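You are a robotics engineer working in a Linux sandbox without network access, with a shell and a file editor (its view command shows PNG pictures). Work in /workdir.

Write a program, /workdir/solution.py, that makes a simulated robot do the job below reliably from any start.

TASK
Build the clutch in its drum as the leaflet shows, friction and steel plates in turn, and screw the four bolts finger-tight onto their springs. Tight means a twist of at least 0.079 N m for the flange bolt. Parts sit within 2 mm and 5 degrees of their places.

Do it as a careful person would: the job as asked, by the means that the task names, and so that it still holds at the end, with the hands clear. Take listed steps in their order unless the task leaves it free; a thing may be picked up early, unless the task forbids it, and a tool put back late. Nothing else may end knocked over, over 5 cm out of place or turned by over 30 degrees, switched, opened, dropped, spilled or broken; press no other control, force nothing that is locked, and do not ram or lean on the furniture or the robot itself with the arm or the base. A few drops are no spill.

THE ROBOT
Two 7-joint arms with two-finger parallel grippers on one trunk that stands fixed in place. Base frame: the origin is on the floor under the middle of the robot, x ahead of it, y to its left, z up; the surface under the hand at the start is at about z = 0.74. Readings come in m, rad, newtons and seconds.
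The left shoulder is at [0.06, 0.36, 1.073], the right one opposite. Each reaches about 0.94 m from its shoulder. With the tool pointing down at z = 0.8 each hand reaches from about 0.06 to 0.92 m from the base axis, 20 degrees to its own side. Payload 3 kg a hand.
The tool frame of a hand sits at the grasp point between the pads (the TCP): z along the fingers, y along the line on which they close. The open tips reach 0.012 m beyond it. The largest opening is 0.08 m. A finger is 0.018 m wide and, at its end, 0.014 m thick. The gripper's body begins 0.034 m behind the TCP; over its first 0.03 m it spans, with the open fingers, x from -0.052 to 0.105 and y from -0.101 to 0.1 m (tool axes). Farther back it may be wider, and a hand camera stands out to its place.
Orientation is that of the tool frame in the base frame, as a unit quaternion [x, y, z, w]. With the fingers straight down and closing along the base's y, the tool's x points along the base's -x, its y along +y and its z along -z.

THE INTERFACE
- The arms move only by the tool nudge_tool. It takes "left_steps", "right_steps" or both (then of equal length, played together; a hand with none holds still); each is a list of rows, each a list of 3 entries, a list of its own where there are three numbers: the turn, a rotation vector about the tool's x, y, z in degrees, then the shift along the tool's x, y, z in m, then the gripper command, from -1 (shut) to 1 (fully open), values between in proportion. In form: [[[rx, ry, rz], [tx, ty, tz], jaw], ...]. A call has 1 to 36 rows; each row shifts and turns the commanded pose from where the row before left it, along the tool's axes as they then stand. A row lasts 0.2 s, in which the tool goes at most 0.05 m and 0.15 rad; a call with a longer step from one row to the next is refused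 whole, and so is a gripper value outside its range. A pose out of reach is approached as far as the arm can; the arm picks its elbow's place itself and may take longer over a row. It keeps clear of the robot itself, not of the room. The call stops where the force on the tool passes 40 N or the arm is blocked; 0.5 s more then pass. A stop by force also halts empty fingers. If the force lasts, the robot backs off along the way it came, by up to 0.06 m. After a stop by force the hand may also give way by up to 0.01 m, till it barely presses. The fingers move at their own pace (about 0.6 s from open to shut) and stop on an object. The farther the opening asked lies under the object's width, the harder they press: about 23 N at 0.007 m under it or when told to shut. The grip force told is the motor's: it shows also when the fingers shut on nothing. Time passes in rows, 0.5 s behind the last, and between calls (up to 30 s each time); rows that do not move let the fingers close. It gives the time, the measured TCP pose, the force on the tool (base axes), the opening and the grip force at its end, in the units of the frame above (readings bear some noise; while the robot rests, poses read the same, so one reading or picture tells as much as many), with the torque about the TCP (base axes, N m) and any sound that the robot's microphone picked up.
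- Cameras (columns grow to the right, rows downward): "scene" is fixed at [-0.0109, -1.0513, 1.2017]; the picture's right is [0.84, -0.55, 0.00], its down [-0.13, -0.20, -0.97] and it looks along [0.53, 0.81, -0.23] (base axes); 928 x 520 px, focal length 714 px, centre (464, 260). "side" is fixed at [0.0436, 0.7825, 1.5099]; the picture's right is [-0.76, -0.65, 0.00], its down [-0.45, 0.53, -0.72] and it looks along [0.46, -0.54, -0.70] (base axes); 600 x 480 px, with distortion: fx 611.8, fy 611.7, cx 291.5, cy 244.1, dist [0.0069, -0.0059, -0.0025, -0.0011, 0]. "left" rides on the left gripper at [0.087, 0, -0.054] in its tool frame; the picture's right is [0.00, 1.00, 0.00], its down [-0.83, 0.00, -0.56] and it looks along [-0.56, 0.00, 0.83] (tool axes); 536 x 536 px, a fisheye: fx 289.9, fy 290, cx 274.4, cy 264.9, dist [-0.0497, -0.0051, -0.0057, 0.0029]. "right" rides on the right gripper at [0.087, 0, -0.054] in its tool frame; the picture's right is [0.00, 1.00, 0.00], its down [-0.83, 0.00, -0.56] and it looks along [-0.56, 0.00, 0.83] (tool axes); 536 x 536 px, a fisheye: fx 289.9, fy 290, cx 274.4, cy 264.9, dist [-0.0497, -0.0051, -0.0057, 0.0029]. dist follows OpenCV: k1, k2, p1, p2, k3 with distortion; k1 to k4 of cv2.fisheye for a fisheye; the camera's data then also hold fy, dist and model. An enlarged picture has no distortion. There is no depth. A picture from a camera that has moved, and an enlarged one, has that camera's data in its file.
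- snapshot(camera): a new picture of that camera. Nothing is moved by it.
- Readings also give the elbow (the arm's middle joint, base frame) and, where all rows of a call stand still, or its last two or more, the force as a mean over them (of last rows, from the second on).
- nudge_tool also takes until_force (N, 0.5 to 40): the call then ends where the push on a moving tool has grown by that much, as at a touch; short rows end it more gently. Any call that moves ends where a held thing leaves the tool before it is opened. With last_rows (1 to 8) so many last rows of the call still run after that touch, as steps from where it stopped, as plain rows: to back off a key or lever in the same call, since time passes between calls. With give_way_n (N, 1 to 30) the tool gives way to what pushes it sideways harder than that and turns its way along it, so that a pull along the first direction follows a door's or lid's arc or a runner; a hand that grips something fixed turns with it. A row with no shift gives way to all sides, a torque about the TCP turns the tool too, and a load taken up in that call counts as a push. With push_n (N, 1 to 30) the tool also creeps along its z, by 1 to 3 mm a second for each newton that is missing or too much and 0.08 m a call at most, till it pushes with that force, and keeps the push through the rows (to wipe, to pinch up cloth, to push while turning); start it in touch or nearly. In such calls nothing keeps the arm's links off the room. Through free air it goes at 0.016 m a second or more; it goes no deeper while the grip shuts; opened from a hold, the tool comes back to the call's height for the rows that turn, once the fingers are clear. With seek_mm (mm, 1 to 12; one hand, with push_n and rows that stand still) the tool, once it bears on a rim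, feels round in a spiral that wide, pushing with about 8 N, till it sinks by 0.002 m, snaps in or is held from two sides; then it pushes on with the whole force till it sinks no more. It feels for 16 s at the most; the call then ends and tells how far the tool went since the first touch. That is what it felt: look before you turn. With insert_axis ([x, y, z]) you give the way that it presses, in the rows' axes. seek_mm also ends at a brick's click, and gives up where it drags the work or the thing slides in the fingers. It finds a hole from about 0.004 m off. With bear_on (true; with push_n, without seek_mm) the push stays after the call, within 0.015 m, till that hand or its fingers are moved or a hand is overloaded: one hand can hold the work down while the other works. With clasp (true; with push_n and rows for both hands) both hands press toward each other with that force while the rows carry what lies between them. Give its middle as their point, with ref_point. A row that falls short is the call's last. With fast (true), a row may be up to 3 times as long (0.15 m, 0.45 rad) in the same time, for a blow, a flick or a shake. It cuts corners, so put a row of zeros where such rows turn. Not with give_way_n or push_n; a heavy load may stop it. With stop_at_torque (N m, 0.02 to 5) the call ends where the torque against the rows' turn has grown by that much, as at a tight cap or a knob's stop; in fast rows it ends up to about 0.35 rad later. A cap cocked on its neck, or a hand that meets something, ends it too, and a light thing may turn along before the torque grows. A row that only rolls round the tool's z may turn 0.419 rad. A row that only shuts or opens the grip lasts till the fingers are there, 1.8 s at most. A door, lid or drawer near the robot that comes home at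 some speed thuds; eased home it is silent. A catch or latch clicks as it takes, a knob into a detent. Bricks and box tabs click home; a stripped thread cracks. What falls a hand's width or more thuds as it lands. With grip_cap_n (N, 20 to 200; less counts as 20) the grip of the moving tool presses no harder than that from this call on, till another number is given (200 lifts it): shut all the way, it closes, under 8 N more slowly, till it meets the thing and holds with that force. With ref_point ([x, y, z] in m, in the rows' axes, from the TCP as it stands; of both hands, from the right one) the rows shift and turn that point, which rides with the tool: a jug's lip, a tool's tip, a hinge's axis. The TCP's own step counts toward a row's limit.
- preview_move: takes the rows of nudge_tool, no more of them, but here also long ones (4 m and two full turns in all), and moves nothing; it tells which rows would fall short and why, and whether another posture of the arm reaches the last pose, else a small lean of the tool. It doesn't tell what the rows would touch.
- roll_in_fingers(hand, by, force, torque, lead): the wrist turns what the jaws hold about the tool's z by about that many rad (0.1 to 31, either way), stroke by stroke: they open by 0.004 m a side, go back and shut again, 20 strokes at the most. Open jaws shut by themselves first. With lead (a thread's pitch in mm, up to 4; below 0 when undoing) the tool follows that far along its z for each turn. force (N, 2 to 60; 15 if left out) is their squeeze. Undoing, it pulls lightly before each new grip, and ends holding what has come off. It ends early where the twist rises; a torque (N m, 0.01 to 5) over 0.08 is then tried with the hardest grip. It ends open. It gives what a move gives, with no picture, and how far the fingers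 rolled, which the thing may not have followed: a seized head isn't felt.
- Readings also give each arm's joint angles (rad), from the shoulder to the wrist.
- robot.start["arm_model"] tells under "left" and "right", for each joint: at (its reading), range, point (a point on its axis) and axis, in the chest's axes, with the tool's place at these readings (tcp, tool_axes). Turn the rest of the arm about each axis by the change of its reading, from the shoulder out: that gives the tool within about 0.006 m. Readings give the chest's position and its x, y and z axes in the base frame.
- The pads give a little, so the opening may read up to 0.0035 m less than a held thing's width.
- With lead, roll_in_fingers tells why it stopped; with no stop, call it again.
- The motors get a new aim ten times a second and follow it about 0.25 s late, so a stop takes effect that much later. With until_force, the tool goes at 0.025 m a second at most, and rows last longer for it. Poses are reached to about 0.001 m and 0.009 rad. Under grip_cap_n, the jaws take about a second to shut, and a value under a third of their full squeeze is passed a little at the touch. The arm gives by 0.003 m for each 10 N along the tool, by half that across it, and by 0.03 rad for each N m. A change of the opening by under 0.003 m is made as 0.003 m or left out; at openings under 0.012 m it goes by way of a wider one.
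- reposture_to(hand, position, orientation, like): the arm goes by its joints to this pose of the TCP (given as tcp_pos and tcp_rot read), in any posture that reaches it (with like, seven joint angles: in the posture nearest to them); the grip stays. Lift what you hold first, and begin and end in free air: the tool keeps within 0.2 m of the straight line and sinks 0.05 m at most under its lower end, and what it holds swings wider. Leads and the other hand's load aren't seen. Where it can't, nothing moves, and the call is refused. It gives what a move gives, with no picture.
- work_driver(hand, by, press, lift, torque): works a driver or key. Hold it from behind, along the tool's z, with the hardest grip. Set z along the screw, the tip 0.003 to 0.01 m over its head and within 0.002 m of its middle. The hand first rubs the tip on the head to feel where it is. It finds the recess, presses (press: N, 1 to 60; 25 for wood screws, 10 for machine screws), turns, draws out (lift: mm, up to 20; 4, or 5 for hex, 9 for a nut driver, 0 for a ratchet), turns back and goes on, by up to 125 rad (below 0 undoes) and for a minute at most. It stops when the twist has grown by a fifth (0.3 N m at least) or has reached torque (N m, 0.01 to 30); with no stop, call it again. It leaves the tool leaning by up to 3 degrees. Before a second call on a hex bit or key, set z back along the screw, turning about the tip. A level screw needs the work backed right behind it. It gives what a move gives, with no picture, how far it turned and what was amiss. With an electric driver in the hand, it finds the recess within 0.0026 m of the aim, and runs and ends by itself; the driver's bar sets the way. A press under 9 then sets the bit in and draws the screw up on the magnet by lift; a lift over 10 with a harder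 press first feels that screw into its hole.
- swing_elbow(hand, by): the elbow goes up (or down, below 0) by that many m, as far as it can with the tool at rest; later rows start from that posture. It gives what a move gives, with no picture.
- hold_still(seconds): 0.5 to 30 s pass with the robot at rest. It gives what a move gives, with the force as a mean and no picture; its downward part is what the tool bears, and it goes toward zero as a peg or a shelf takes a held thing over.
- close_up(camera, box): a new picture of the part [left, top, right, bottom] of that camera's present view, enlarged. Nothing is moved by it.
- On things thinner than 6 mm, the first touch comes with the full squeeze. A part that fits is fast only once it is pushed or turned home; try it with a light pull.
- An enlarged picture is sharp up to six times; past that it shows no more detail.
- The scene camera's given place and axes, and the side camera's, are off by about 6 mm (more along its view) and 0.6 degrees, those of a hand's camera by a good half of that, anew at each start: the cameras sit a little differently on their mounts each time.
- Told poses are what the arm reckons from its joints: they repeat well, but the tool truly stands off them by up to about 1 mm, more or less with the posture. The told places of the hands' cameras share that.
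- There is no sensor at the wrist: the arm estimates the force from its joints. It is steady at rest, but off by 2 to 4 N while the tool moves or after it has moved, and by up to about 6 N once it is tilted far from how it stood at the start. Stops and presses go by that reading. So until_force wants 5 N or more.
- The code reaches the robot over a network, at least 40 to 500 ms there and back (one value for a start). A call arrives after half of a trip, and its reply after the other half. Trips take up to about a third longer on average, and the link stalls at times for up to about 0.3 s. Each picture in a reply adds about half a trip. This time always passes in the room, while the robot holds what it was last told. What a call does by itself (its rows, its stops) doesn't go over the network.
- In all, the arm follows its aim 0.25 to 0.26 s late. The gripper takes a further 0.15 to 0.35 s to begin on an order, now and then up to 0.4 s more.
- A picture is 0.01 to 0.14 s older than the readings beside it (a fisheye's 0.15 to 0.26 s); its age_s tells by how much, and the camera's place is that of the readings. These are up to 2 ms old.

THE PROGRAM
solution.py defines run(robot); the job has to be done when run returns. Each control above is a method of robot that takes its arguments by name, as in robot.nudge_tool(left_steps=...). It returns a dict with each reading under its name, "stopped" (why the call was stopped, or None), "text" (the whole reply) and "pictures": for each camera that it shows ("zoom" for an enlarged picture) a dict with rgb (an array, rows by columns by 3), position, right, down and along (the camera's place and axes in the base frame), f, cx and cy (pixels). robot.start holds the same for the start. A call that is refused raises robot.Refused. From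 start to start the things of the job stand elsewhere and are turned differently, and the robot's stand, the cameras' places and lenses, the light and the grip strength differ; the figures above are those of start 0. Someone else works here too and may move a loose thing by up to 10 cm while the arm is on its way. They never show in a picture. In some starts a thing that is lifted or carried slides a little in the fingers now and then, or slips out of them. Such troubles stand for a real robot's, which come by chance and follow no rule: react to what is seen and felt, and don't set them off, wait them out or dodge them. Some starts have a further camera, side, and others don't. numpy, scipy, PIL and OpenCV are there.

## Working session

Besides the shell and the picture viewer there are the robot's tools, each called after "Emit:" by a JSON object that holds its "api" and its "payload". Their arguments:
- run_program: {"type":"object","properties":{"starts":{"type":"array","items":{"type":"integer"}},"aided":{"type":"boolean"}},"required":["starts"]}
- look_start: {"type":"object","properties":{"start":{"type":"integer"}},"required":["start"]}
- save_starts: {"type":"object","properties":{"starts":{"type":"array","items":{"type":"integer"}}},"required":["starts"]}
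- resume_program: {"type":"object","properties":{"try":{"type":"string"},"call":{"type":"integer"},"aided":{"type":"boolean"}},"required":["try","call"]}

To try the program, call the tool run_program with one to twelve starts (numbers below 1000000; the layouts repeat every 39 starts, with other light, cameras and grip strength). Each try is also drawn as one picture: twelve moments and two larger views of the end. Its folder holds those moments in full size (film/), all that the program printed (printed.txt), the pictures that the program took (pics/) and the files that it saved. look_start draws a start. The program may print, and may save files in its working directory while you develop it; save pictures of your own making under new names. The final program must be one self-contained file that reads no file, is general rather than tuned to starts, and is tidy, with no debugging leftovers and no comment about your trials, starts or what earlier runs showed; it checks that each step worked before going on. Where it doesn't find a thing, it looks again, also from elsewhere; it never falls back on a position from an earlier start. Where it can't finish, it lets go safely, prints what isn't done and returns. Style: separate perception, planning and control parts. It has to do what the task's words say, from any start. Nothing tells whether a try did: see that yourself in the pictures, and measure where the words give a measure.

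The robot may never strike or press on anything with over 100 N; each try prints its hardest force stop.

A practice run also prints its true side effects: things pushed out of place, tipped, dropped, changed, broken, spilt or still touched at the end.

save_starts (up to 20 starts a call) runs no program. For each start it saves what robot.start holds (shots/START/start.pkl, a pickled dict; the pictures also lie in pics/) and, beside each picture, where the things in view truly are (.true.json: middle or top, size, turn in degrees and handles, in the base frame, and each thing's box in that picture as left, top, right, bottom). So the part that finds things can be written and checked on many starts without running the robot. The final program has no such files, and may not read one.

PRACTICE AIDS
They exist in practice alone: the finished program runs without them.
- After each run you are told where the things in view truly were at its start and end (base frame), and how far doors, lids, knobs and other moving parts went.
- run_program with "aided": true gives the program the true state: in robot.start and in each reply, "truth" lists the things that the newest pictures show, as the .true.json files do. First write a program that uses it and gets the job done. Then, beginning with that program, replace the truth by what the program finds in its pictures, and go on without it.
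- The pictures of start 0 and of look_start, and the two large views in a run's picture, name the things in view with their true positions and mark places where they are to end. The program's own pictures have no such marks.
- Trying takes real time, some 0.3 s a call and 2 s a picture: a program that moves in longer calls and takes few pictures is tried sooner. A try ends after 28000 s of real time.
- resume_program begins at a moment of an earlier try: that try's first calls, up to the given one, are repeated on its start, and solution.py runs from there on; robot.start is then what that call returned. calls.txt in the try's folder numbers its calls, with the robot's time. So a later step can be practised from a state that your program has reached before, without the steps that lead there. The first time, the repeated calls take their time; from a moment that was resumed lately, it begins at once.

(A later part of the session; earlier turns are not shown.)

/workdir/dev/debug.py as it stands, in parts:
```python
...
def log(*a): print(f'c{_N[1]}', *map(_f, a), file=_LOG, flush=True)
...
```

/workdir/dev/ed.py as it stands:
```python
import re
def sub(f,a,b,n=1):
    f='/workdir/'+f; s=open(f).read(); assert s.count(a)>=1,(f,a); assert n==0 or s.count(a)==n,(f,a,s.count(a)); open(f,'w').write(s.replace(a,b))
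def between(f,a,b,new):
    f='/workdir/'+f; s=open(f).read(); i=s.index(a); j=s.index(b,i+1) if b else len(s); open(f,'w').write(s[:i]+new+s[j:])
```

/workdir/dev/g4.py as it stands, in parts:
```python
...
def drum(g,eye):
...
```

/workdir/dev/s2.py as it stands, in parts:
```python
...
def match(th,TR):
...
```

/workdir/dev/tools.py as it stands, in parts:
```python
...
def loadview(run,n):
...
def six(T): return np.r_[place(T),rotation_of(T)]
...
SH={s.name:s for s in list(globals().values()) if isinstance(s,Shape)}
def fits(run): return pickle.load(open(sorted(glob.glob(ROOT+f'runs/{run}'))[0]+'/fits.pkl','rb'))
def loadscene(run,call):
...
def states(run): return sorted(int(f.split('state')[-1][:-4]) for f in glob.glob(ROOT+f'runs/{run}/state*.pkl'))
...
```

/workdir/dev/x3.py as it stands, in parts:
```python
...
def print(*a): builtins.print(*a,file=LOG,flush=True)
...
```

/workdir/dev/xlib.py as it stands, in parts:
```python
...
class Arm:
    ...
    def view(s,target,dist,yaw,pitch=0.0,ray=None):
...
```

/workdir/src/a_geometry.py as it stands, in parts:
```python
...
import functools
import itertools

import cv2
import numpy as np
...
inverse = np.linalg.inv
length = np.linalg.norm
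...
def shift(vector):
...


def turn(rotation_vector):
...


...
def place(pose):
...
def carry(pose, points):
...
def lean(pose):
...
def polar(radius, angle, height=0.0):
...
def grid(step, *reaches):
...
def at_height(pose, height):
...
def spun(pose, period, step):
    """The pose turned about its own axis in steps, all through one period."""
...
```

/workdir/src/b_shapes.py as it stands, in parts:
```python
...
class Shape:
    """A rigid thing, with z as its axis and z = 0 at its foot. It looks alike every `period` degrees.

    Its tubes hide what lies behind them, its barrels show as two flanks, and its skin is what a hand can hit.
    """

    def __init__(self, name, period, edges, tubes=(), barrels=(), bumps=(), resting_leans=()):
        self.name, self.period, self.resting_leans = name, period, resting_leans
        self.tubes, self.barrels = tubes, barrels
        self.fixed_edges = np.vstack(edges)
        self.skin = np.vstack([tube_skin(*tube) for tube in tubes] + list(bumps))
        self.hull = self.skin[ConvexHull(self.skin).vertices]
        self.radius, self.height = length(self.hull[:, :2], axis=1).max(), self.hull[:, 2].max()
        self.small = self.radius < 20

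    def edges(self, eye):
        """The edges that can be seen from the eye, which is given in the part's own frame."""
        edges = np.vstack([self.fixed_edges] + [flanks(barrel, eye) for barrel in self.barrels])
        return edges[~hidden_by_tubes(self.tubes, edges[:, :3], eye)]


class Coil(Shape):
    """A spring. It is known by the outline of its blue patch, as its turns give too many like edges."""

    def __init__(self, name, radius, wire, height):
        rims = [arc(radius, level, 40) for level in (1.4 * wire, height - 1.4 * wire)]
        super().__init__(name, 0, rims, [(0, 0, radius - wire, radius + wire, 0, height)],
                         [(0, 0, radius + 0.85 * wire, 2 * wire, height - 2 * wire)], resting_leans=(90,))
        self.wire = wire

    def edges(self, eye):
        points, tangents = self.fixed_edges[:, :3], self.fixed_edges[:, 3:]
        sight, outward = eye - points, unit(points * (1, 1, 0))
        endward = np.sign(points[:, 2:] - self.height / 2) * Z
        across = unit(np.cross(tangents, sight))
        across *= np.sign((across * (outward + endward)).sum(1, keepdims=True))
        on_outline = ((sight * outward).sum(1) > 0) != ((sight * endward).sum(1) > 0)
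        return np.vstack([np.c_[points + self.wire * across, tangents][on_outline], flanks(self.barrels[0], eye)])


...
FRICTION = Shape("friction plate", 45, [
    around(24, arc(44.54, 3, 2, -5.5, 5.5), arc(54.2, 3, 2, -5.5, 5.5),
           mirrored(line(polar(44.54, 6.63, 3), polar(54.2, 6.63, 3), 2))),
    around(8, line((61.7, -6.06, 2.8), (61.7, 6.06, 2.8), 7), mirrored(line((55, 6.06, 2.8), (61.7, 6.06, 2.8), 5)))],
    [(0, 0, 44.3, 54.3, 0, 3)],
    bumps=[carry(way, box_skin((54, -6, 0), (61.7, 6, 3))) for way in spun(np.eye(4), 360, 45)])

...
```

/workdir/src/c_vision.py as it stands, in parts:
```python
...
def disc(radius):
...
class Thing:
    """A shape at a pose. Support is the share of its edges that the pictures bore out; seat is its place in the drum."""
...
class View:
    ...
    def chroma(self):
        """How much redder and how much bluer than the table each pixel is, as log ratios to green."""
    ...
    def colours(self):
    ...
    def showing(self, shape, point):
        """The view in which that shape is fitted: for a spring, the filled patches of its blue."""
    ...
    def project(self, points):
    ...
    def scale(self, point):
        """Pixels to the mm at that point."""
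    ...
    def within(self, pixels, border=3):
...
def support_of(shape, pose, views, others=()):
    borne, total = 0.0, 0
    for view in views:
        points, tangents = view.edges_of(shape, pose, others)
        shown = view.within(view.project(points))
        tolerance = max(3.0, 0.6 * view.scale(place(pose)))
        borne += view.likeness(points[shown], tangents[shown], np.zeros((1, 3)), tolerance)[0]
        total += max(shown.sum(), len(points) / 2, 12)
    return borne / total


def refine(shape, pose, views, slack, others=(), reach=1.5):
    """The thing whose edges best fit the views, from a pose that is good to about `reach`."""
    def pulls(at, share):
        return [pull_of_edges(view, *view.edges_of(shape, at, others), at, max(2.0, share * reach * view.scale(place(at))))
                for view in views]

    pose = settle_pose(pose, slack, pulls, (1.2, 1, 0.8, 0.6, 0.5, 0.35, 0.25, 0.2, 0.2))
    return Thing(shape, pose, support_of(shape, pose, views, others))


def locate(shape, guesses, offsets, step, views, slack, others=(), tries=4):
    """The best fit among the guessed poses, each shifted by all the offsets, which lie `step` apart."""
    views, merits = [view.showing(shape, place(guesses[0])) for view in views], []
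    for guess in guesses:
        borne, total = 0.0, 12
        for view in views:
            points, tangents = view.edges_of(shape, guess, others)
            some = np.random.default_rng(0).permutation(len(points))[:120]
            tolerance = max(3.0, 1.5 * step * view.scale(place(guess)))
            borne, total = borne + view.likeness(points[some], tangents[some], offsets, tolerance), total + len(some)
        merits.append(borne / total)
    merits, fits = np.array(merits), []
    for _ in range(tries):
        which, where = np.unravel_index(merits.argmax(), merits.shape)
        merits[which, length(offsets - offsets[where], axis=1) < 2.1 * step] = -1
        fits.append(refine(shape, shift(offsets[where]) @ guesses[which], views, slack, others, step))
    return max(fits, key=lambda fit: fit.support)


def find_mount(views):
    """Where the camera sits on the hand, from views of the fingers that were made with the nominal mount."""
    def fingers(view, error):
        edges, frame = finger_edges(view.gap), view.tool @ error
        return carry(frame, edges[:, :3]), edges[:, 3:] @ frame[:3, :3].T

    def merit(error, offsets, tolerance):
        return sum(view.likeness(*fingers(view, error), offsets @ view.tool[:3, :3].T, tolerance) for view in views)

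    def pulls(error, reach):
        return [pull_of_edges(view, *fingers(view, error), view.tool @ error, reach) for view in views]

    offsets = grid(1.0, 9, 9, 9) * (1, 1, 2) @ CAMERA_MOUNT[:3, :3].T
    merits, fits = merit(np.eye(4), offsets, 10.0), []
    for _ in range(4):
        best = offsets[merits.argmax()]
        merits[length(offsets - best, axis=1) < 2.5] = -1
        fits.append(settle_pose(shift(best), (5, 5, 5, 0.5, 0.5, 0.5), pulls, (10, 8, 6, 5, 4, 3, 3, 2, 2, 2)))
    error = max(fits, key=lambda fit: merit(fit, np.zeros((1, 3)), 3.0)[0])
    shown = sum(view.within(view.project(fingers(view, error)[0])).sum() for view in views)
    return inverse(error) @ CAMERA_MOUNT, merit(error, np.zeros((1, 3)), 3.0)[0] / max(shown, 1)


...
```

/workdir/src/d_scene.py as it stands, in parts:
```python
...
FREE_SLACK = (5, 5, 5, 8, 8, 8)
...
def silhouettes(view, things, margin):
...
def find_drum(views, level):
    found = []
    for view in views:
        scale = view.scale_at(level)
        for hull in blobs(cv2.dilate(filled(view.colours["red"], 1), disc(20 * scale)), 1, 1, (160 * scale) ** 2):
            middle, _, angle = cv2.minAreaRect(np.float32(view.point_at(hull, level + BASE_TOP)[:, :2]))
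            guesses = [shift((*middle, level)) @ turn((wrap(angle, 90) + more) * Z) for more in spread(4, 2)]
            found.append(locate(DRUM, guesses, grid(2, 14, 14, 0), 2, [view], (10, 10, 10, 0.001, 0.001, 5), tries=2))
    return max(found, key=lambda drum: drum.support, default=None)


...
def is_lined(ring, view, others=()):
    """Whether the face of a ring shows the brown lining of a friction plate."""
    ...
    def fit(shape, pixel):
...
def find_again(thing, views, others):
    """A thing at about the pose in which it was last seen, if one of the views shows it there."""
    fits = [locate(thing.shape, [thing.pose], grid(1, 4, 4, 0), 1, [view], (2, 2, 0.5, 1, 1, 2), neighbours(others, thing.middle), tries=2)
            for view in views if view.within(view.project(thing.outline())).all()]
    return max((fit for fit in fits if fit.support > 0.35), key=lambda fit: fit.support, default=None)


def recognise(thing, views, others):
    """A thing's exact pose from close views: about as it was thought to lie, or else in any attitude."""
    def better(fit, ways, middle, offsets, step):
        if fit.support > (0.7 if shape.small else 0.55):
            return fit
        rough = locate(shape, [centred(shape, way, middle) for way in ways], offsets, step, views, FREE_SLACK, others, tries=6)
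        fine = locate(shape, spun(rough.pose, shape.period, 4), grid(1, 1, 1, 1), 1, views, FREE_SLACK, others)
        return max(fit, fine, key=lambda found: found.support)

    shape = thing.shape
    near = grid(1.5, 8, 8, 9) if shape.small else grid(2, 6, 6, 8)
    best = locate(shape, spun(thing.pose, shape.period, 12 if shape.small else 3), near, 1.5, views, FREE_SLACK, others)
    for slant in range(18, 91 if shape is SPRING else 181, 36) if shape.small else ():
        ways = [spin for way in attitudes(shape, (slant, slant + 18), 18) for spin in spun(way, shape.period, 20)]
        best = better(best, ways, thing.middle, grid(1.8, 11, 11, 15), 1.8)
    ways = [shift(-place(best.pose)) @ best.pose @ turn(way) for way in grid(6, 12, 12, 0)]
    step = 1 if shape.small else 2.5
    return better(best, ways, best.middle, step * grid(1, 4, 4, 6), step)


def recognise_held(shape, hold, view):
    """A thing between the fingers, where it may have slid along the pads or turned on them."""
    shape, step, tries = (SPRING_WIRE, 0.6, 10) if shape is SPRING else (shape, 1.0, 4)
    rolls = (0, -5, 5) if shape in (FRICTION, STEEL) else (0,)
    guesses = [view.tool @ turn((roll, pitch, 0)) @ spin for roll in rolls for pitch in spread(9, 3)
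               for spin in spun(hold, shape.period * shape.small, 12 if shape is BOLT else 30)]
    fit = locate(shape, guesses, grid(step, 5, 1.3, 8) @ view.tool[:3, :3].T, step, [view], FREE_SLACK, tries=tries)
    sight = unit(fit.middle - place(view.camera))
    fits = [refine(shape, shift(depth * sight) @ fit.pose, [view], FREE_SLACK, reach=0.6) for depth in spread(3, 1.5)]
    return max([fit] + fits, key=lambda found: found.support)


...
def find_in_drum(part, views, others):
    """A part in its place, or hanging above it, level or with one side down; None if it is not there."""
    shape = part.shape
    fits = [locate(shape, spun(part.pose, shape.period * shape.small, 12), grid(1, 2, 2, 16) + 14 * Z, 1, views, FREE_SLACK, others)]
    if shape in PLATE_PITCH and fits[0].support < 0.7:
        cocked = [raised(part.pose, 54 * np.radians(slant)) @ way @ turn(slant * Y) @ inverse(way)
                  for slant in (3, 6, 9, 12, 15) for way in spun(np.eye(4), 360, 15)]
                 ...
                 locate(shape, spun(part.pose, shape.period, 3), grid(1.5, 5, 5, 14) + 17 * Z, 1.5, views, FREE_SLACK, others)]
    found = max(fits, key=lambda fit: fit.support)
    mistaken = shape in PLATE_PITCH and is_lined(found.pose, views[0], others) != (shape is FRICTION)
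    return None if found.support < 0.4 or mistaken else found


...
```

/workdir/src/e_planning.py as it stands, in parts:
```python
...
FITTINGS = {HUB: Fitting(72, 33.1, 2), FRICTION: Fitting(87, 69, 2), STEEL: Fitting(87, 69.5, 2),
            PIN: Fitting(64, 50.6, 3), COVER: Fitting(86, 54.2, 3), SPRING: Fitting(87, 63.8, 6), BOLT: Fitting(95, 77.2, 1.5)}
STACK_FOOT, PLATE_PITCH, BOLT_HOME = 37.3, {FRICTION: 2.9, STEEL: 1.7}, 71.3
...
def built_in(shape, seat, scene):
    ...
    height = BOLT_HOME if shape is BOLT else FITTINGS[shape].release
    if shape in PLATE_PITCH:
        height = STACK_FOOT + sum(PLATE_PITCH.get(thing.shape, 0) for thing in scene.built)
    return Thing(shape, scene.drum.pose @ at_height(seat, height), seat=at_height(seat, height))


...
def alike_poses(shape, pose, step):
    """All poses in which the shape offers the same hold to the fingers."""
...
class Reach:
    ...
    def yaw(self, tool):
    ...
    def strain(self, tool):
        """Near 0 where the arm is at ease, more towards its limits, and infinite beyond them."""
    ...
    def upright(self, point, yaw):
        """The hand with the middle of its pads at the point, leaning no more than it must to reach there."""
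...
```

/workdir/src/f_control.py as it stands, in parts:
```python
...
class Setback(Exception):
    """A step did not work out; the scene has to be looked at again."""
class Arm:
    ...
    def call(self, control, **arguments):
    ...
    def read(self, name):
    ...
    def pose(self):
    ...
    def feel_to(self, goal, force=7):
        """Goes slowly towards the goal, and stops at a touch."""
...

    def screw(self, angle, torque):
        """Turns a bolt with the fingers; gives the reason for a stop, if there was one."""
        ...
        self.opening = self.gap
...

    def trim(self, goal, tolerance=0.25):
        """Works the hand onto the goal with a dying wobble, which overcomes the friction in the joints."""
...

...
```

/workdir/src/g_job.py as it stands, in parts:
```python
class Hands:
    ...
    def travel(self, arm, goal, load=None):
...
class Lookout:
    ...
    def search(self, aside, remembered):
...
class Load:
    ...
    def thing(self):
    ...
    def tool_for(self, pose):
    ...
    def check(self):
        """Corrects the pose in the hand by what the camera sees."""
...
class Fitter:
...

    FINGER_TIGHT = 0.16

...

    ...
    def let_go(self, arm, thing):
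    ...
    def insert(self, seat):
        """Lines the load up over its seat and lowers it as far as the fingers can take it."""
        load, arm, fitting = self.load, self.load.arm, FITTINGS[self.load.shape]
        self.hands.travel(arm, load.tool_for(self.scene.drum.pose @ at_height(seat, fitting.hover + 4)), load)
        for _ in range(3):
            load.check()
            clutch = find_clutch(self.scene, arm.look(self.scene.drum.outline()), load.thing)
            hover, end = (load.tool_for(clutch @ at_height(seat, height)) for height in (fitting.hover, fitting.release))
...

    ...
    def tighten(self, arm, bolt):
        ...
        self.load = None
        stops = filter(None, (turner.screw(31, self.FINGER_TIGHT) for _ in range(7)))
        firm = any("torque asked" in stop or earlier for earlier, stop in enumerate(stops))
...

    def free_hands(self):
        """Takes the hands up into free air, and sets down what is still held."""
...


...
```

View /tmp/a.png

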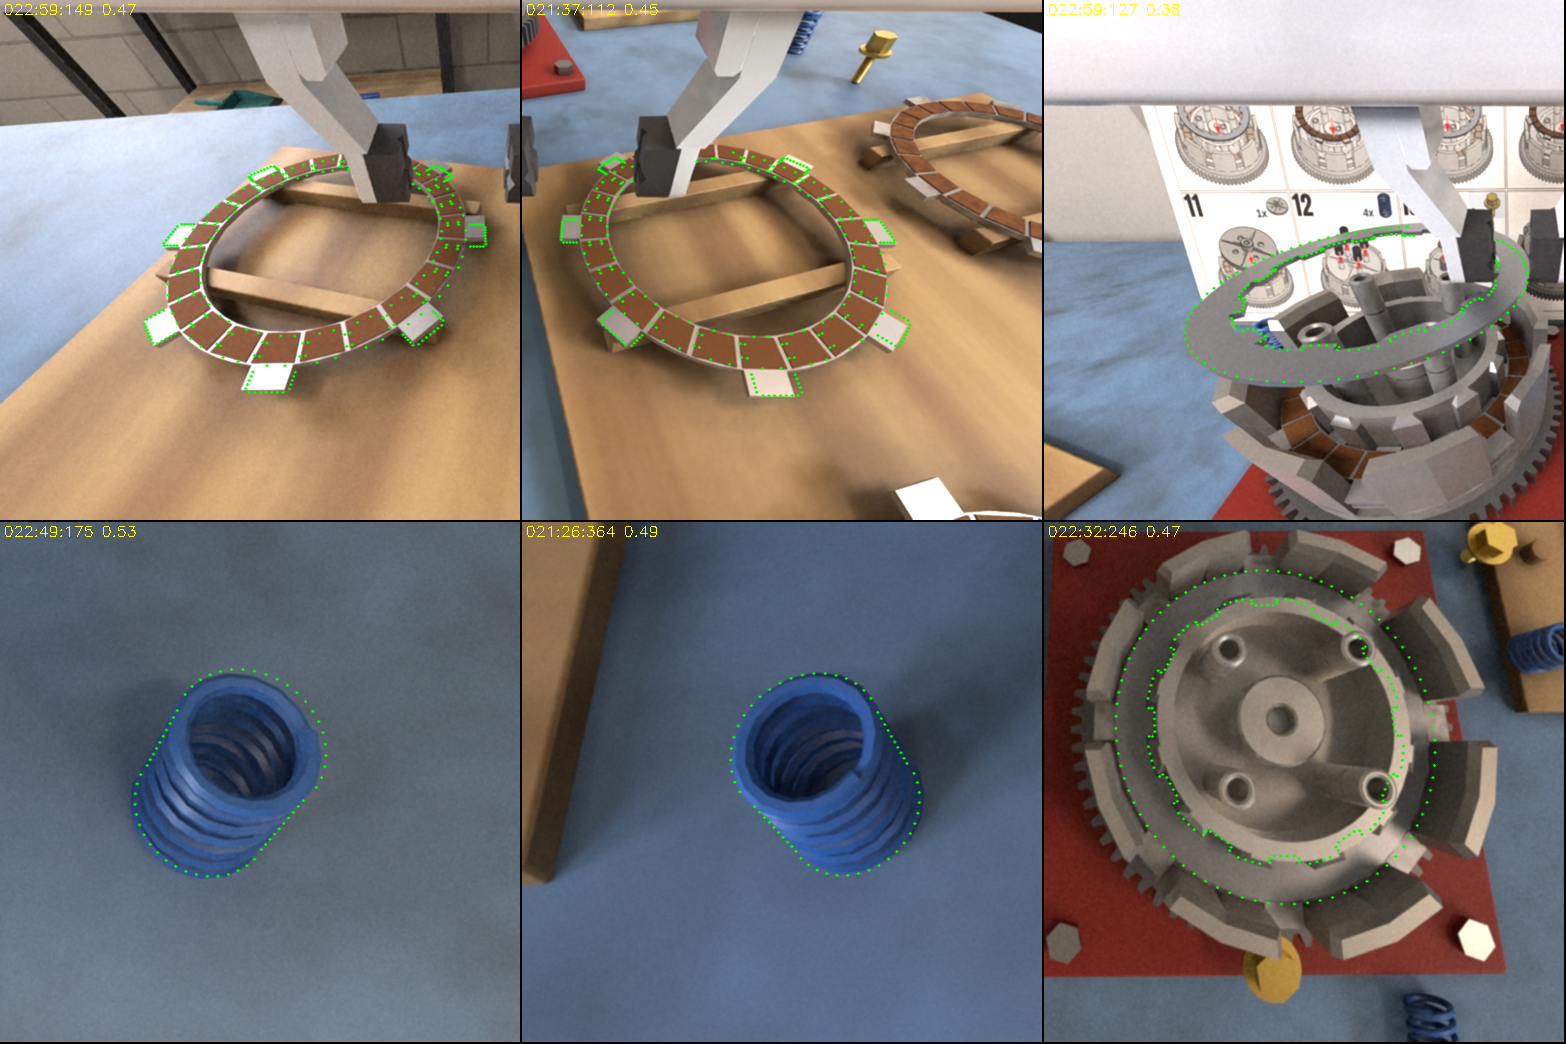

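```bash
cd /workdir && cp -r src /tmp/src022 && python - <<'EOF'
exec(open('/workdir/dev/ed.py').read())
f='src/b_shapes.py'
sub(f,'''    Its tubes hide what lies behind them, its barrels show as two flanks, and its skin is what a hand can hit.
    """

    def __init__(self, name, period, edges, tubes=(), barrels=(), bumps=(), resting_leans=()):
        self.name, self.period, self.resting_leans = name, period, resting_leans
''','''    Its tubes hide what lies behind them, its barrels show as two flanks, and its skin is what a hand can hit.
    Its edges show within `blur` of their places. Turned by one of its false turns, half of them still seem to fit.
    """

    blur = 0.6

    def __init__(self, name, period, edges, tubes=(), barrels=(), bumps=(), resting_leans=(), false_turns=()):
        self.name, self.period, self.resting_leans, self.false_turns = name, period, resting_leans, false_turns
''')
sub(f,'''as its turns give too many like edges."""
''','''as its turns give too many like edges."""

    blur = 0.9
''')
sub(f,'''for way in spun(np.eye(4), 360, 45)])''','''for way in spun(np.eye(4), 360, 45)], false_turns=(-1.75, 1.75))''')
f='src/c_vision.py'
sub(f,'max(3.0, 0.6 * view.scale(place(pose)))','max(3.0, shape.blur * view.scale(place(pose)))')
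sub(f,'''views, slack, others, step))
    return max(fits, key=lambda fit: fit.support)
''','''views, slack, others, step))
    return best_of(fits + [refine(shape, best_of(fits).pose @ turn(angle * Z), views, slack, others, 1) for angle in shape.false_turns])
''')
sub(f,'''def refine(''','''def best_of(things):
    return max(things, key=lambda thing: thing.support, default=None)


def refine(''')
f='src/d_scene.py'
sub(f,'return max(found, key=lambda drum: drum.support, default=None)','return best_of(found)')
sub(f,'return max((fit for fit in fits if fit.support > 0.35), key=lambda fit: fit.support, default=None)','return best_of(fit for fit in fits if fit.support > 0.35)')
sub(f,'return max(fit, fine, key=lambda found: found.support)','return best_of([fit, fine])')
sub(f,'return max([fit] + fits, key=lambda found: found.support)','return best_of([fit] + fits)')
sub(f,'found = max(fits, key=lambda fit: fit.support)','found = best_of(fits)')
sub(f,'''    mistaken = shape in PLATE_PITCH and is_lined(found.pose, views[0], others) != (shape is FRICTION)
    return None if found.support < 0.4 or mistaken else found''','''    if shape in PLATE_PITCH:
        return found if found.support > 0.33 and is_lined(found.pose, views[0], others) == (shape is FRICTION) else None
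    return found if found.support > 0.4 else None''')
EOF
cat > /tmp/t5.py <<'EOF'
exec(open('/workdir/dev/tools.py').read())
for a in '022:59:148 021:37:111 021:4:119 022:19:223 022:59:149 021:37:112 021:26:213 022:19:224 022:59:150 022:32:249 021:9:222 022:49:175 021:26:364 022:54:843 022:49:218'.split():
    r,s,f=a.split(':'); run=f'{r}_start{s}'; F=fits(run)[int(f)]; vs=[loadview(run,n) for n in F[2]]
    t=locate(SH[F[0]],[F[1]],grid(1,1,1,1),1,vs,FREE_SLACK,tries=1); print(a,round(F[3],2),round(t.support,2),six(inverse(F[1])@t.pose))
EOF
python /tmp/t5.py
```

```text
022:59:148 0.65 0.76 [ 0.08  0.04  1.14 -0.75 -0.33  0.21]
021:37:111 0.6 0.66 [ 0.37  0.18 -0.31 -0.26  0.12 -0.32]
021:4:119 0.57 0.92 [-0.53 -0.66  2.1   0.51 -0.92 -0.47]
022:19:223 0.63 0.82 [-0.34  0.33  0.02 -0.64 -0.96 -0.44]
022:59:149 0.47 0.52 [ 0.51  0.75  0.37 -0.45  0.07 -0.14]
021:37:112 0.45 0.72 [ 0.34 -0.02  0.65 -0.9   0.4  -1.55]
021:26:213 0.46 0.6 [ 0.27  0.8   1.18 -0.91  0.2  -0.21]
022:19:224 0.52 0.7 [-0.32 -0.06  0.14 -0.18 -0.58 -1.45]
022:59:150 0.47 0.48 [-0.19 -0.3  -0.1   0.07  0.29 -0.04]
022:32:249 0.51 0.51 [-0.43  0.11  0.47 -0.35 -0.14 -0.17]
021:9:222 0.58 0.69 [-0.89 -0.25  0.24  0.23  0.2  -0.7 ]
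022:49:175 0.53 0.64 [ 0.04 -0.16 -0.82 -0.84 -0.1   0.  ]
021:26:364 0.49 0.66 [-0.02  0.01  0.24  0.08  0.12  0.  ]
022:54:843 0.47 0.52 [ 1.06  2.01 -0.62  0.05  0.55  0.  ]
022:49:218 0.68 0.79 [ 0.01  0.    0.01  0.06 -0.09 -0.  ]
```

```bash
cd /workdir && cat > /tmp/t5.py <<'EOF'
exec(open('/workdir/dev/tools.py').read())
def polish(thing, views, slack, others=(), n=12, amp=1.0, reach=1.0):
    views=[v.showing(thing.shape, thing.middle) for v in views]
    for jolt in np.random.default_rng(0).normal(size=(n, 6)) * np.minimum(slack, amp):
        thing = best_of([thing, refine(thing.shape, thing.pose @ shift(jolt[:3]) @ turn(jolt[3:]), views, slack, others, reach)])
    return thing
for a in '022:59:148 021:37:111 021:4:119 022:19:223 022:59:149 021:37:112 021:26:213 022:19:224 022:59:150 022:32:249 021:9:222 022:59:127 022:33:253 021:13:138 022:54:194'.split():
    r,s,f=a.split(':'); run=f'{r}_start{s}'; F=fits(run)[int(f)]; vs=[loadview(run,n) for n in F[2]]
    th=Thing(SH[F[0]],F[1],F[3]); out=[]
    for kw in (dict(),dict(n=24),dict(amp=.7,reach=.7),dict(amp=1.5,reach=1.5),dict(amp=.7,reach=2),dict(amp=1,reach=3)):
        t0=time.time(); t=polish(th,vs,FREE_SLACK,**kw); out.append(f'{t.support:.2f}')
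    print(a,f'{F[3]:.2f}',*out,f'{time.time()-t0:.1f}s',six(inverse(F[1])@t.pose))
EOF
python /tmp/t5.py
```

```text
022:59:148 0.65 0.94 0.94 0.94 0.94 0.94 0.94 0.4s [ 0.06 -0.02  2.48 -2.42 -0.46  0.21]
021:37:111 0.60 0.90 0.90 0.90 0.84 0.90 0.90 0.5s [ 0.19  0.99  0.66 -1.31  1.18 -1.3 ]
021:4:119 0.57 0.92 0.92 0.92 0.92 0.92 0.92 0.6s [-0.53 -0.66  2.1   0.51 -0.93 -0.47]
022:19:223 0.63 0.68 0.87 0.87 0.67 0.87 0.87 0.5s [-0.46  0.5   0.1  -0.92 -1.37 -0.59]
022:59:149 0.47 0.93 0.93 0.93 0.73 0.92 0.92 0.4s [ 0.21  0.2   1.87 -2.47 -0.36  0.09]
021:37:112 0.45 0.52 0.52 0.49 0.48 0.92 0.92 0.4s [ 0.03 -0.35  0.68 -1.57  1.08 -1.08]
021:26:213 0.46 0.51 0.51 0.54 0.55 0.89 0.89 0.4s [-0.1   0.39  1.15 -2.35  0.34 -0.63]
022:19:224 0.52 0.69 0.69 0.87 0.57 0.87 0.87 0.4s [-1.16 -0.31 -0.21 -0.61 -1.12 -0.81]
022:59:150 0.47 0.57 0.57 0.59 0.61 0.60 0.73 0.3s [-0.61 -0.74  1.11  1.98  0.34 -0.22]
022:32:249 0.51 0.51 0.53 0.60 0.51 0.74 0.74 0.5s [-1.06 -0.2   1.69 -1.59 -0.53 -0.84]
021:9:222 0.58 0.74 0.74 0.74 0.62 0.74 0.74 0.4s [-1.12  0.16  0.87  0.66  0.14 -0.84]
022:59:127 0.38 0.69 0.69 0.52 0.46 0.76 0.76 0.3s [1.33 0.85 1.84 2.1  0.39 0.09]
022:33:253 0.53 0.53 0.73 0.53 0.53 0.73 0.73 0.4s [ 1.93 -2.3  -2.63 -1.81 -0.41  0.19]
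021:13:138 0.58 0.59 0.59 0.58 0.58 0.58 0.59 0.4s [-0.04 -0.05 -0.05 -0.03  0.02 -0.01]
022:54:194 0.59 0.59 0.59 0.59 0.59 0.59 0.59 0.4s [0. 0. 0. 0. 0. 0.]
```

```bash
cd /workdir && python - <<'EOF'
exec(open('/workdir/dev/ed.py').read())
f='src/b_shapes.py'
sub(f,''' Turned by one of its false turns, half of them still seem to fit.''','')
sub(f,''', resting_leans=(), false_turns=()):
        self.name, self.period, self.resting_leans, self.false_turns = name, period, resting_leans, false_turns''',''', resting_leans=()):
        self.name, self.period, self.resting_leans = name, period, resting_leans''')
sub(f,', false_turns=(-1.75, 1.75))',')')
f='src/c_vision.py'
sub(f,'''    return best_of(fits + [refine(shape, best_of(fits).pose @ turn(angle * Z), views, slack, others, 1) for angle in shape.false_turns])
''','''    return best_of(fits)


def polished(thing, views, slack, others=()):
    """A fit that has been jolted a few times, so that it does not stay caught on edges next to the right ones."""
    shape = thing.shape
    views, sizes = [view.showing(shape, thing.middle) for view in views], np.repeat((1, 57 / shape.radius), 3)
    for jolt in np.random.default_rng(0).normal(size=(10, 6)) * np.minimum(sizes, slack):
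        jolted = thing.pose @ shift(jolt[:3]) @ turn(jolt[3:])
        thing = best_of([thing, refine(shape, jolted, views, slack, others, 1.5 if shape.small else 3)])
    return thing
''')
EOF
cat > /tmp/t5.py <<'EOF'
exec(open('/workdir/dev/tools.py').read())
import re
rows=collections.defaultdict(list)
for run in ['022_start%d'%k for k in (49,50,59,19)]:
    L=open(f'runs/{run}/log.txt').read().splitlines(); FF=fits(run)
    for i,l in enumerate(L[:-1]):
        m=re.match(r'c(\d+)\s+fit (\d+) (\w+) ?\w* (\[.*?\]) .* s ([\d.]+) err\((.*?)\) T(\d+)',l)
        if not m: continue
        nxt=L[i+1].split()[1]; prv=L[i-1].split()[1]
        kind='inspect' if nxt=='pick' else 'held' if nxt=='slid' else None
        F=FF[int(m[2])]
        if not kind or F[0]=='spring wire': continue
        vs=[loadview(run,n) for n in F[2]]; sh=SH[F[0]]
        th=Thing(sh,F[1],support_of(sh,F[1],[v.showing(sh,place(F[1])) for v in vs])); t=polished(th,vs,FREE_SLACK)
        e=np.array(m[6].split(),float)
        rows[kind,F[0]].append((th.support,t.support,length(e),length(e+t.middle-th.middle),abs(lean(th.pose)-int(m[7])),abs(lean(t.pose)-int(m[7]))))
for k in sorted(rows):
    a=np.array(rows[k]); a=a[(a[:,2]<5)]; print(*k,len(a),'mean',a.mean(0)[:4],np.median(a,0)[4:],'min',a.min(0)[:2],'max',a.max(0)[2:4])
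EOF
python /tmp/t5.py
```

```text
held bolt 10 mean [0.86 0.86 0.74 0.75] [0.59 0.59] min [0.79 0.79] max [1.37 1.37]
held friction plate 15 mean [0.69 0.71 0.76 0.72] [0.31 0.31] min [0.47 0.63] max [1.54 1.08]
held hub 4 mean [0.66 0.67 0.38 0.37] [0.32 0.26] min [0.65 0.65] max [0.45 0.45]
held lifter pin 5 mean [0.8  0.81 0.73 0.67] [0.32 0.32] min [0.75 0.76] max [1.08 1.02]
held pressure plate 7 mean [0.71 0.71 0.53 0.53] [0.2  0.21] min [0.63 0.64] max [0.88 0.88]
held steel plate 13 mean [0.71 0.74 1.03 0.85] [0.35 0.29] min [0.38 0.63] max [3.11 1.25]
inspect bolt 17 mean [0.76 0.76 0.79 0.79] [0.3  0.37] min [0.62 0.62] max [1.32 1.32]
inspect friction plate 17 mean [0.85 0.91 0.88 0.8 ] [0.15 0.12] min [0.63 0.83] max [2.16 1.36]
inspect hub 4 mean [0.74 0.74 0.81 0.8 ] [0.31 0.26] min [0.71 0.71] max [1.07 1.07]
inspect lifter pin 6 mean [0.71 0.71 0.49 0.48] [0.27 0.27] min [0.51 0.51] max [0.81 0.77]
inspect pressure plate 10 mean [0.82 0.82 0.61 0.6 ] [0.14 0.13] min [0.75 0.76] max [0.87 0.87]
inspect spring 24 mean [0.78 0.78 0.74 0.71] [0.58 0.64] min [0.63 0.64] max [1.6  1.41]
inspect steel plate 15 mean [0.85 0.86 0.93 0.93] [0.14 0.13] min [0.81 0.81] max [1.31 1.31]
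```

```bash
cd /workdir && python - <<'EOF'
exec(open('/workdir/dev/ed.py').read())
f='src/d_scene.py'
sub(f,'return better(best, ways, best.middle, step * grid(1, 4, 4, 6), step)','return polished(better(best, ways, best.middle, step * grid(1, 4, 4, 6), step), views, FREE_SLACK, others)')
sub(f,'return best_of([fit] + fits)','return polished(best_of([fit] + fits), [view], FREE_SLACK)')
sub(f,'found = best_of(fits)','found = polished(best_of(fits), views, FREE_SLACK, others)')
f='src/f_control.py'
between(f,'    def screw(','    def trim(','''    def screw(self, torque, pitch):
        """Turns a bolt with the fingers for a while; gives the turns made, and whether the twist came up."""
        self.reading = self.call("roll_in_fingers", hand=self.side, by=31, force=40, torque=torque, lead=pitch)
        self.opening, stop = self.gap, self.reading["stopped"] or ""
        if "nothing" in stop or "force" in stop:
            raise Setback("the fingers lost the bolt")
        return self.reading["fingers rolled"] / (2 * np.pi), "torque asked" in stop

''')
f='src/g_job.py'
sub(f,'FINGER_TIGHT = 0.16','FINGER_TIGHT, THREAD_PITCH = 0.12, 1.0')
between(f,'        stops = filter(None, (turner.screw','    def free_hands','''        for _ in range(7):
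            turns, firm = turner.screw(self.FINGER_TIGHT, self.THREAD_PITCH)
            if firm:
                return self.let_go(turner, bolt)
            head[2] = max(head[2] - turns * self.THREAD_PITCH, self.scene.drum.pose[2, 3] + BOLT_HOME + 24.6)
            turner.feel_to(turner.reach.upright(head, turner.reach.yaw(turner.pose)))
        raise Setback("the bolt did not get tight")

''')
EOF
sed -n '/def tighten/,/def free_hands/p' src/g_job.py; grep -A8 "c1143" runs/022_start54/log.txt | cut -c1-150 | head -3; grep -B8 "c1143" runs/022_start54/log.txt | cut -c1-170
```

```text
    def tighten(self, arm, bolt):
        """Screws down a bolt that stands in its post, taking it anew from straight above if need be."""
        head = carry(bolt.pose, 24.6 * Z)
        turner = min(self.hands.arms, key=lambda one: length(head - one.reach.shoulder))
        tool = turner.reach.upright(head, turner.reach.yaw(turner.pose))
        miss = inverse(tool) @ arm.pose
        if length(place(miss)) > 1.5 or lean(miss) > 3.5:
            if self.load:
                self.let_go(arm, bolt)
            self.hands.make_room_for(turner)
            turner.opening = 26
            self.hands.travel(turner, raised(tool, 25))
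            turner.trim(raised(tool, 25))
            turner.feel_to(tool)
        self.load = None
        for _ in range(7):
            turns, firm = turner.screw(self.FINGER_TIGHT, self.THREAD_PITCH)
            if firm:
                return self.let_go(turner, bolt)
            head[2] = max(head[2] - turns * self.THREAD_PITCH, self.scene.drum.pose[2, 3] + BOLT_HOME + 24.6)
            turner.feel_to(turner.reach.upright(head, turner.reach.yaw(turner.pose)))
        raise Setback("the bolt did not get tight")

    def free_hands(self):
c1143     ! roll_in_fingers {'stopped': 'the arm has no room for the strokes', 'fingers rolled': 5.166, 'strokes': 8}
c1144     ! roll_in_fingers {'left_mean force': [-0.61, 1.31, -1.26], 'right_mean force': [0.49, 0.33, -0.97], 'fingers rolled': 11.275, 'strokes': 8}
c1145     ! roll_in_fingers {'left_mean force': [-1.26, 0.87, -1.22], 'right_mean force': [-0.01, 0.31, -0.28], 'fingers rolled': 2.758, 'strokes': 9}
c1135     fit 854 bolt [467] (817.4 82.4 841.3 31.5 7.5) s 0.87 err(-0.4 0.3 0.1) T7
c1135     slid (-2.3 0.1 -0.4 -0.3 -7.4 0.0)
c1136     fit 855 drum [468] (796.9 100.4 741.2 -0.1 0.0) s 0.69 
c1136     play 0.33 -0.37 -0.35
c1141     feel l miss (-4.1 2.0 14.1) F (0.5 0.6 1.3) j (0.4 1.3 -0.0 0.4 0.0 1.4 0.3)
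c1141     seek from (813.4 82.8 864.4)
c1142     ! nudge_tool {'left_mean force': [0.26, -0.85, 6.28], 'left hand out of reach, approached as far as the arm can': 'row 3 (row 3: the arm is stretched; short by 
c1142     seek (814.9 81.6 852.1) (7.0 -3.9 3.9)
c1143     ! roll_in_fingers {'stopped': 'the arm has no room for the strokes', 'fingers rolled': 5.166, 'strokes': 8}
```

```bash
cd /workdir && python - <<'EOF'
exec(open('/workdir/dev/ed.py').read())
f='src/f_control.py'
between(f,'    def screw(','    def trim(','''    def screw(self, torque, pitch):
        """Turns a bolt with the fingers for a while; gives the turns made, and the twist that stopped them."""
        self.reading = self.call("roll_in_fingers", hand=self.side, by=31, force=40, torque=torque, lead=pitch)
        self.opening, stop = self.gap, self.reading["stopped"] or ""
        if "nothing" in stop or "force" in stop:
            raise Setback("the fingers lost the bolt")
        slip = re.search(r"at about ([\\d.]+) N m", stop)
        return self.reading.get("fingers rolled", 0) / (2 * np.pi), float(slip[1]) if slip else torque * ("torque asked" in stop)

''')
sub('src/a_geometry.py','import itertools\n','import itertools\nimport re\n')
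f='src/g_job.py'
sub(f,'FINGER_TIGHT, THREAD_PITCH = 0.12, 1.0','FINGER_TIGHT, THREAD_PITCH, HEAD = 0.079, 1.0, 24.6')
sub(f,'head = carry(bolt.pose, 24.6 * Z)','head = carry(bolt.pose, self.HEAD * Z)')
sub(f,'"""Screws down a bolt that stands in its post, taking it anew from straight above if need be."""','"""Screws a bolt down from straight above, till it has twice withstood well over the twist that is asked."""')
between(f,'        self.load = None\n        for _ in range(7):','    def free_hands','''        self.load, withstood = None, 0
        for _ in range(8):
            turns, twist = turner.screw(1.6 * self.FINGER_TIGHT, self.THREAD_PITCH)
            withstood += twist > 1.25 * self.FINGER_TIGHT
            if withstood == 2:
                break
            head[2] = max(head[2] - turns * self.THREAD_PITCH, self.scene.drum.pose[2, 3] + BOLT_HOME + self.HEAD)
            turner.feel_to(turner.reach.upright(head, turner.reach.yaw(turner.pose)))
        self.let_go(turner, bolt)
        if withstood < 2:
            raise Setback("the bolt did not get tight")

''')
sub(f,'''        self.hands.travel(arm, load.tool_for(self.scene.drum.pose @ at_height(seat, fitting.hover + 4)), load)
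        for _ in range(3):
            load.check()
            clutch''','''        for _ in range(4):
            self.hands.travel(arm, load.tool_for(self.scene.drum.pose @ at_height(seat, fitting.hover + 4)), load)
            load.check()
            if np.isinf(strain(seat)):
                seat = min(alike_poses(load.shape, seat, 15), key=strain)
                continue
            clutch''')
sub(f,'''        load, arm, fitting = self.load, self.load.arm, FITTINGS[self.load.shape]
''','''        def strain(end):
            return arm.reach.strain(load.tool_for(self.scene.drum.pose @ end))

        load, arm, fitting = self.load, self.load.arm, FITTINGS[self.load.shape]
''')
EOF
python - <<'EOF'
exec(open('/workdir/dev/tools.py').read())
for run,n in (('022_start43',49),('022_start43',63),('022_start49',10),('022_start50',10),('022_start54',10),('022_start59',10),('022_start19',10),('022_start32',10),('022_start33',10),('021_start10',10),('021_start4',10)):
    v=loadview(run,n); sc=loadscene(run,states(run)[0]); red,blue=v.chroma()
    P=np.vstack([carry(t.pose,polar(49,np.arange(0,360,15),3)) for t in sc.loose if t.shape is FRICTION]); u=v.project(P); u=u[v.within(u)].round().astype(int)
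    w=v.colours['wood']&~silhouettes(v,sc.loose,8)&(cv2.erode(np.uint8(v.colours['wood']),disc(3))>0)
    print(run,n,'lining red',np.percentile(red[u[:,1],u[:,0]],[10,50,90]),'blue',np.percentile(blue[u[:,1],u[:,0]],[10,50,90]),'wood red',np.percentile(red[w],[50,90,99]),'blue',np.percentile(blue[w],[1,50]))
EOF
```

```text
022_start43 49 lining red [0.61 0.63 0.64] blue [-0.7  -0.68 -0.65] wood red [0.42 0.45 0.47] blue [-0.62 -0.54]
022_start43 63 lining red [0.44 0.61 0.63] blue [-0.68 -0.64 -0.4 ] wood red [0.41 0.45 0.48] blue [-0.66 -0.53]
022_start49 10 lining red [0.59 0.61 0.64] blue [-0.67 -0.64 -0.6 ] wood red [0.41 0.44 0.46] blue [-0.6  -0.53]
022_start50 10 lining red [0.6  0.62 0.63] blue [-0.65 -0.62 -0.6 ] wood red [0.42 0.44 0.47] blue [-0.61 -0.54]
022_start54 10 lining red [0.63 0.65 0.67] blue [-0.71 -0.68 -0.63] wood red [0.43 0.47 0.5 ] blue [-0.64 -0.57]
022_start59 10 lining red [0.6  0.61 0.63] blue [-0.62 -0.6  -0.58] wood red [0.41 0.45 0.46] blue [-0.58 -0.53]
022_start19 10 lining red [0.61 0.62 0.63] blue [-0.65 -0.63 -0.61] wood red [0.42 0.45 0.47] blue [-0.6  -0.54]
022_start32 10 lining red [0.59 0.61 0.63] blue [-0.64 -0.62 -0.59] wood red [0.42 0.44 0.46] blue [-0.59 -0.53]
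022_start33 10 lining red [0.6  0.62 0.63] blue [-0.67 -0.64 -0.61] wood red [0.41 0.44 0.46] blue [-0.6  -0.53]
021_start10 10 lining red [0.61 0.62 0.64] blue [-0.68 -0.66 -0.63] wood red [0.42 0.44 0.46] blue [-0.59 -0.53]
021_start4 10 lining red [0.61 0.62 0.63] blue [-0.68 -0.65 -0.63] wood red [0.41 0.44 0.46] blue [-0.6  -0.53]
```

```bash
cd /workdir; ls; ls src dev; wc -l src/*; cat build.sh
```

```text
__pycache__
build.sh
dev
mont.py
pics
runs
shots
solution.py
src
start0
summ.py
dev:
brief.sh
cal1.py
cal2.pkl
cal2.py
cal3.py
cal4.py
cal5.pkl
cal5.py
debug.py
drops.py
e1.py
e2.py
e2lib.py
e3.py
e4.py
e5.py
e6.py
e7.py
e8.py
ed.py
g1.py
g2.py
g3.py
g4.py
g_job_018.py.bak
lay.py
lg.sh
mem.py
mkstate.py
multi.py
noscrew.py
ov.py
pfit.py
r1.py
s1.py
s2.py
show.py
simplan.py
st.py
stats.py
tools.py
vis0.py
why.py
x1.py
x2.py
x3.py
x4.py
xlib.py

src:
a_geometry.py
b_shapes.py
c_vision.py
d_scene.py
e_planning.py
f_control.py
g_job.py
  116 src/a_geometry.py
  251 src/b_shapes.py
  299 src/c_vision.py
  307 src/d_scene.py
  340 src/e_planning.py
  126 src/f_control.py
  420 src/g_job.py
 1859 total
#!/bin/bash
# usage: build.sh [extra dev files]
cd /workdir; cat src/[a-y]_*.py "$@" > solution.py; python -m py_compile solution.py && wc -l solution.py
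```

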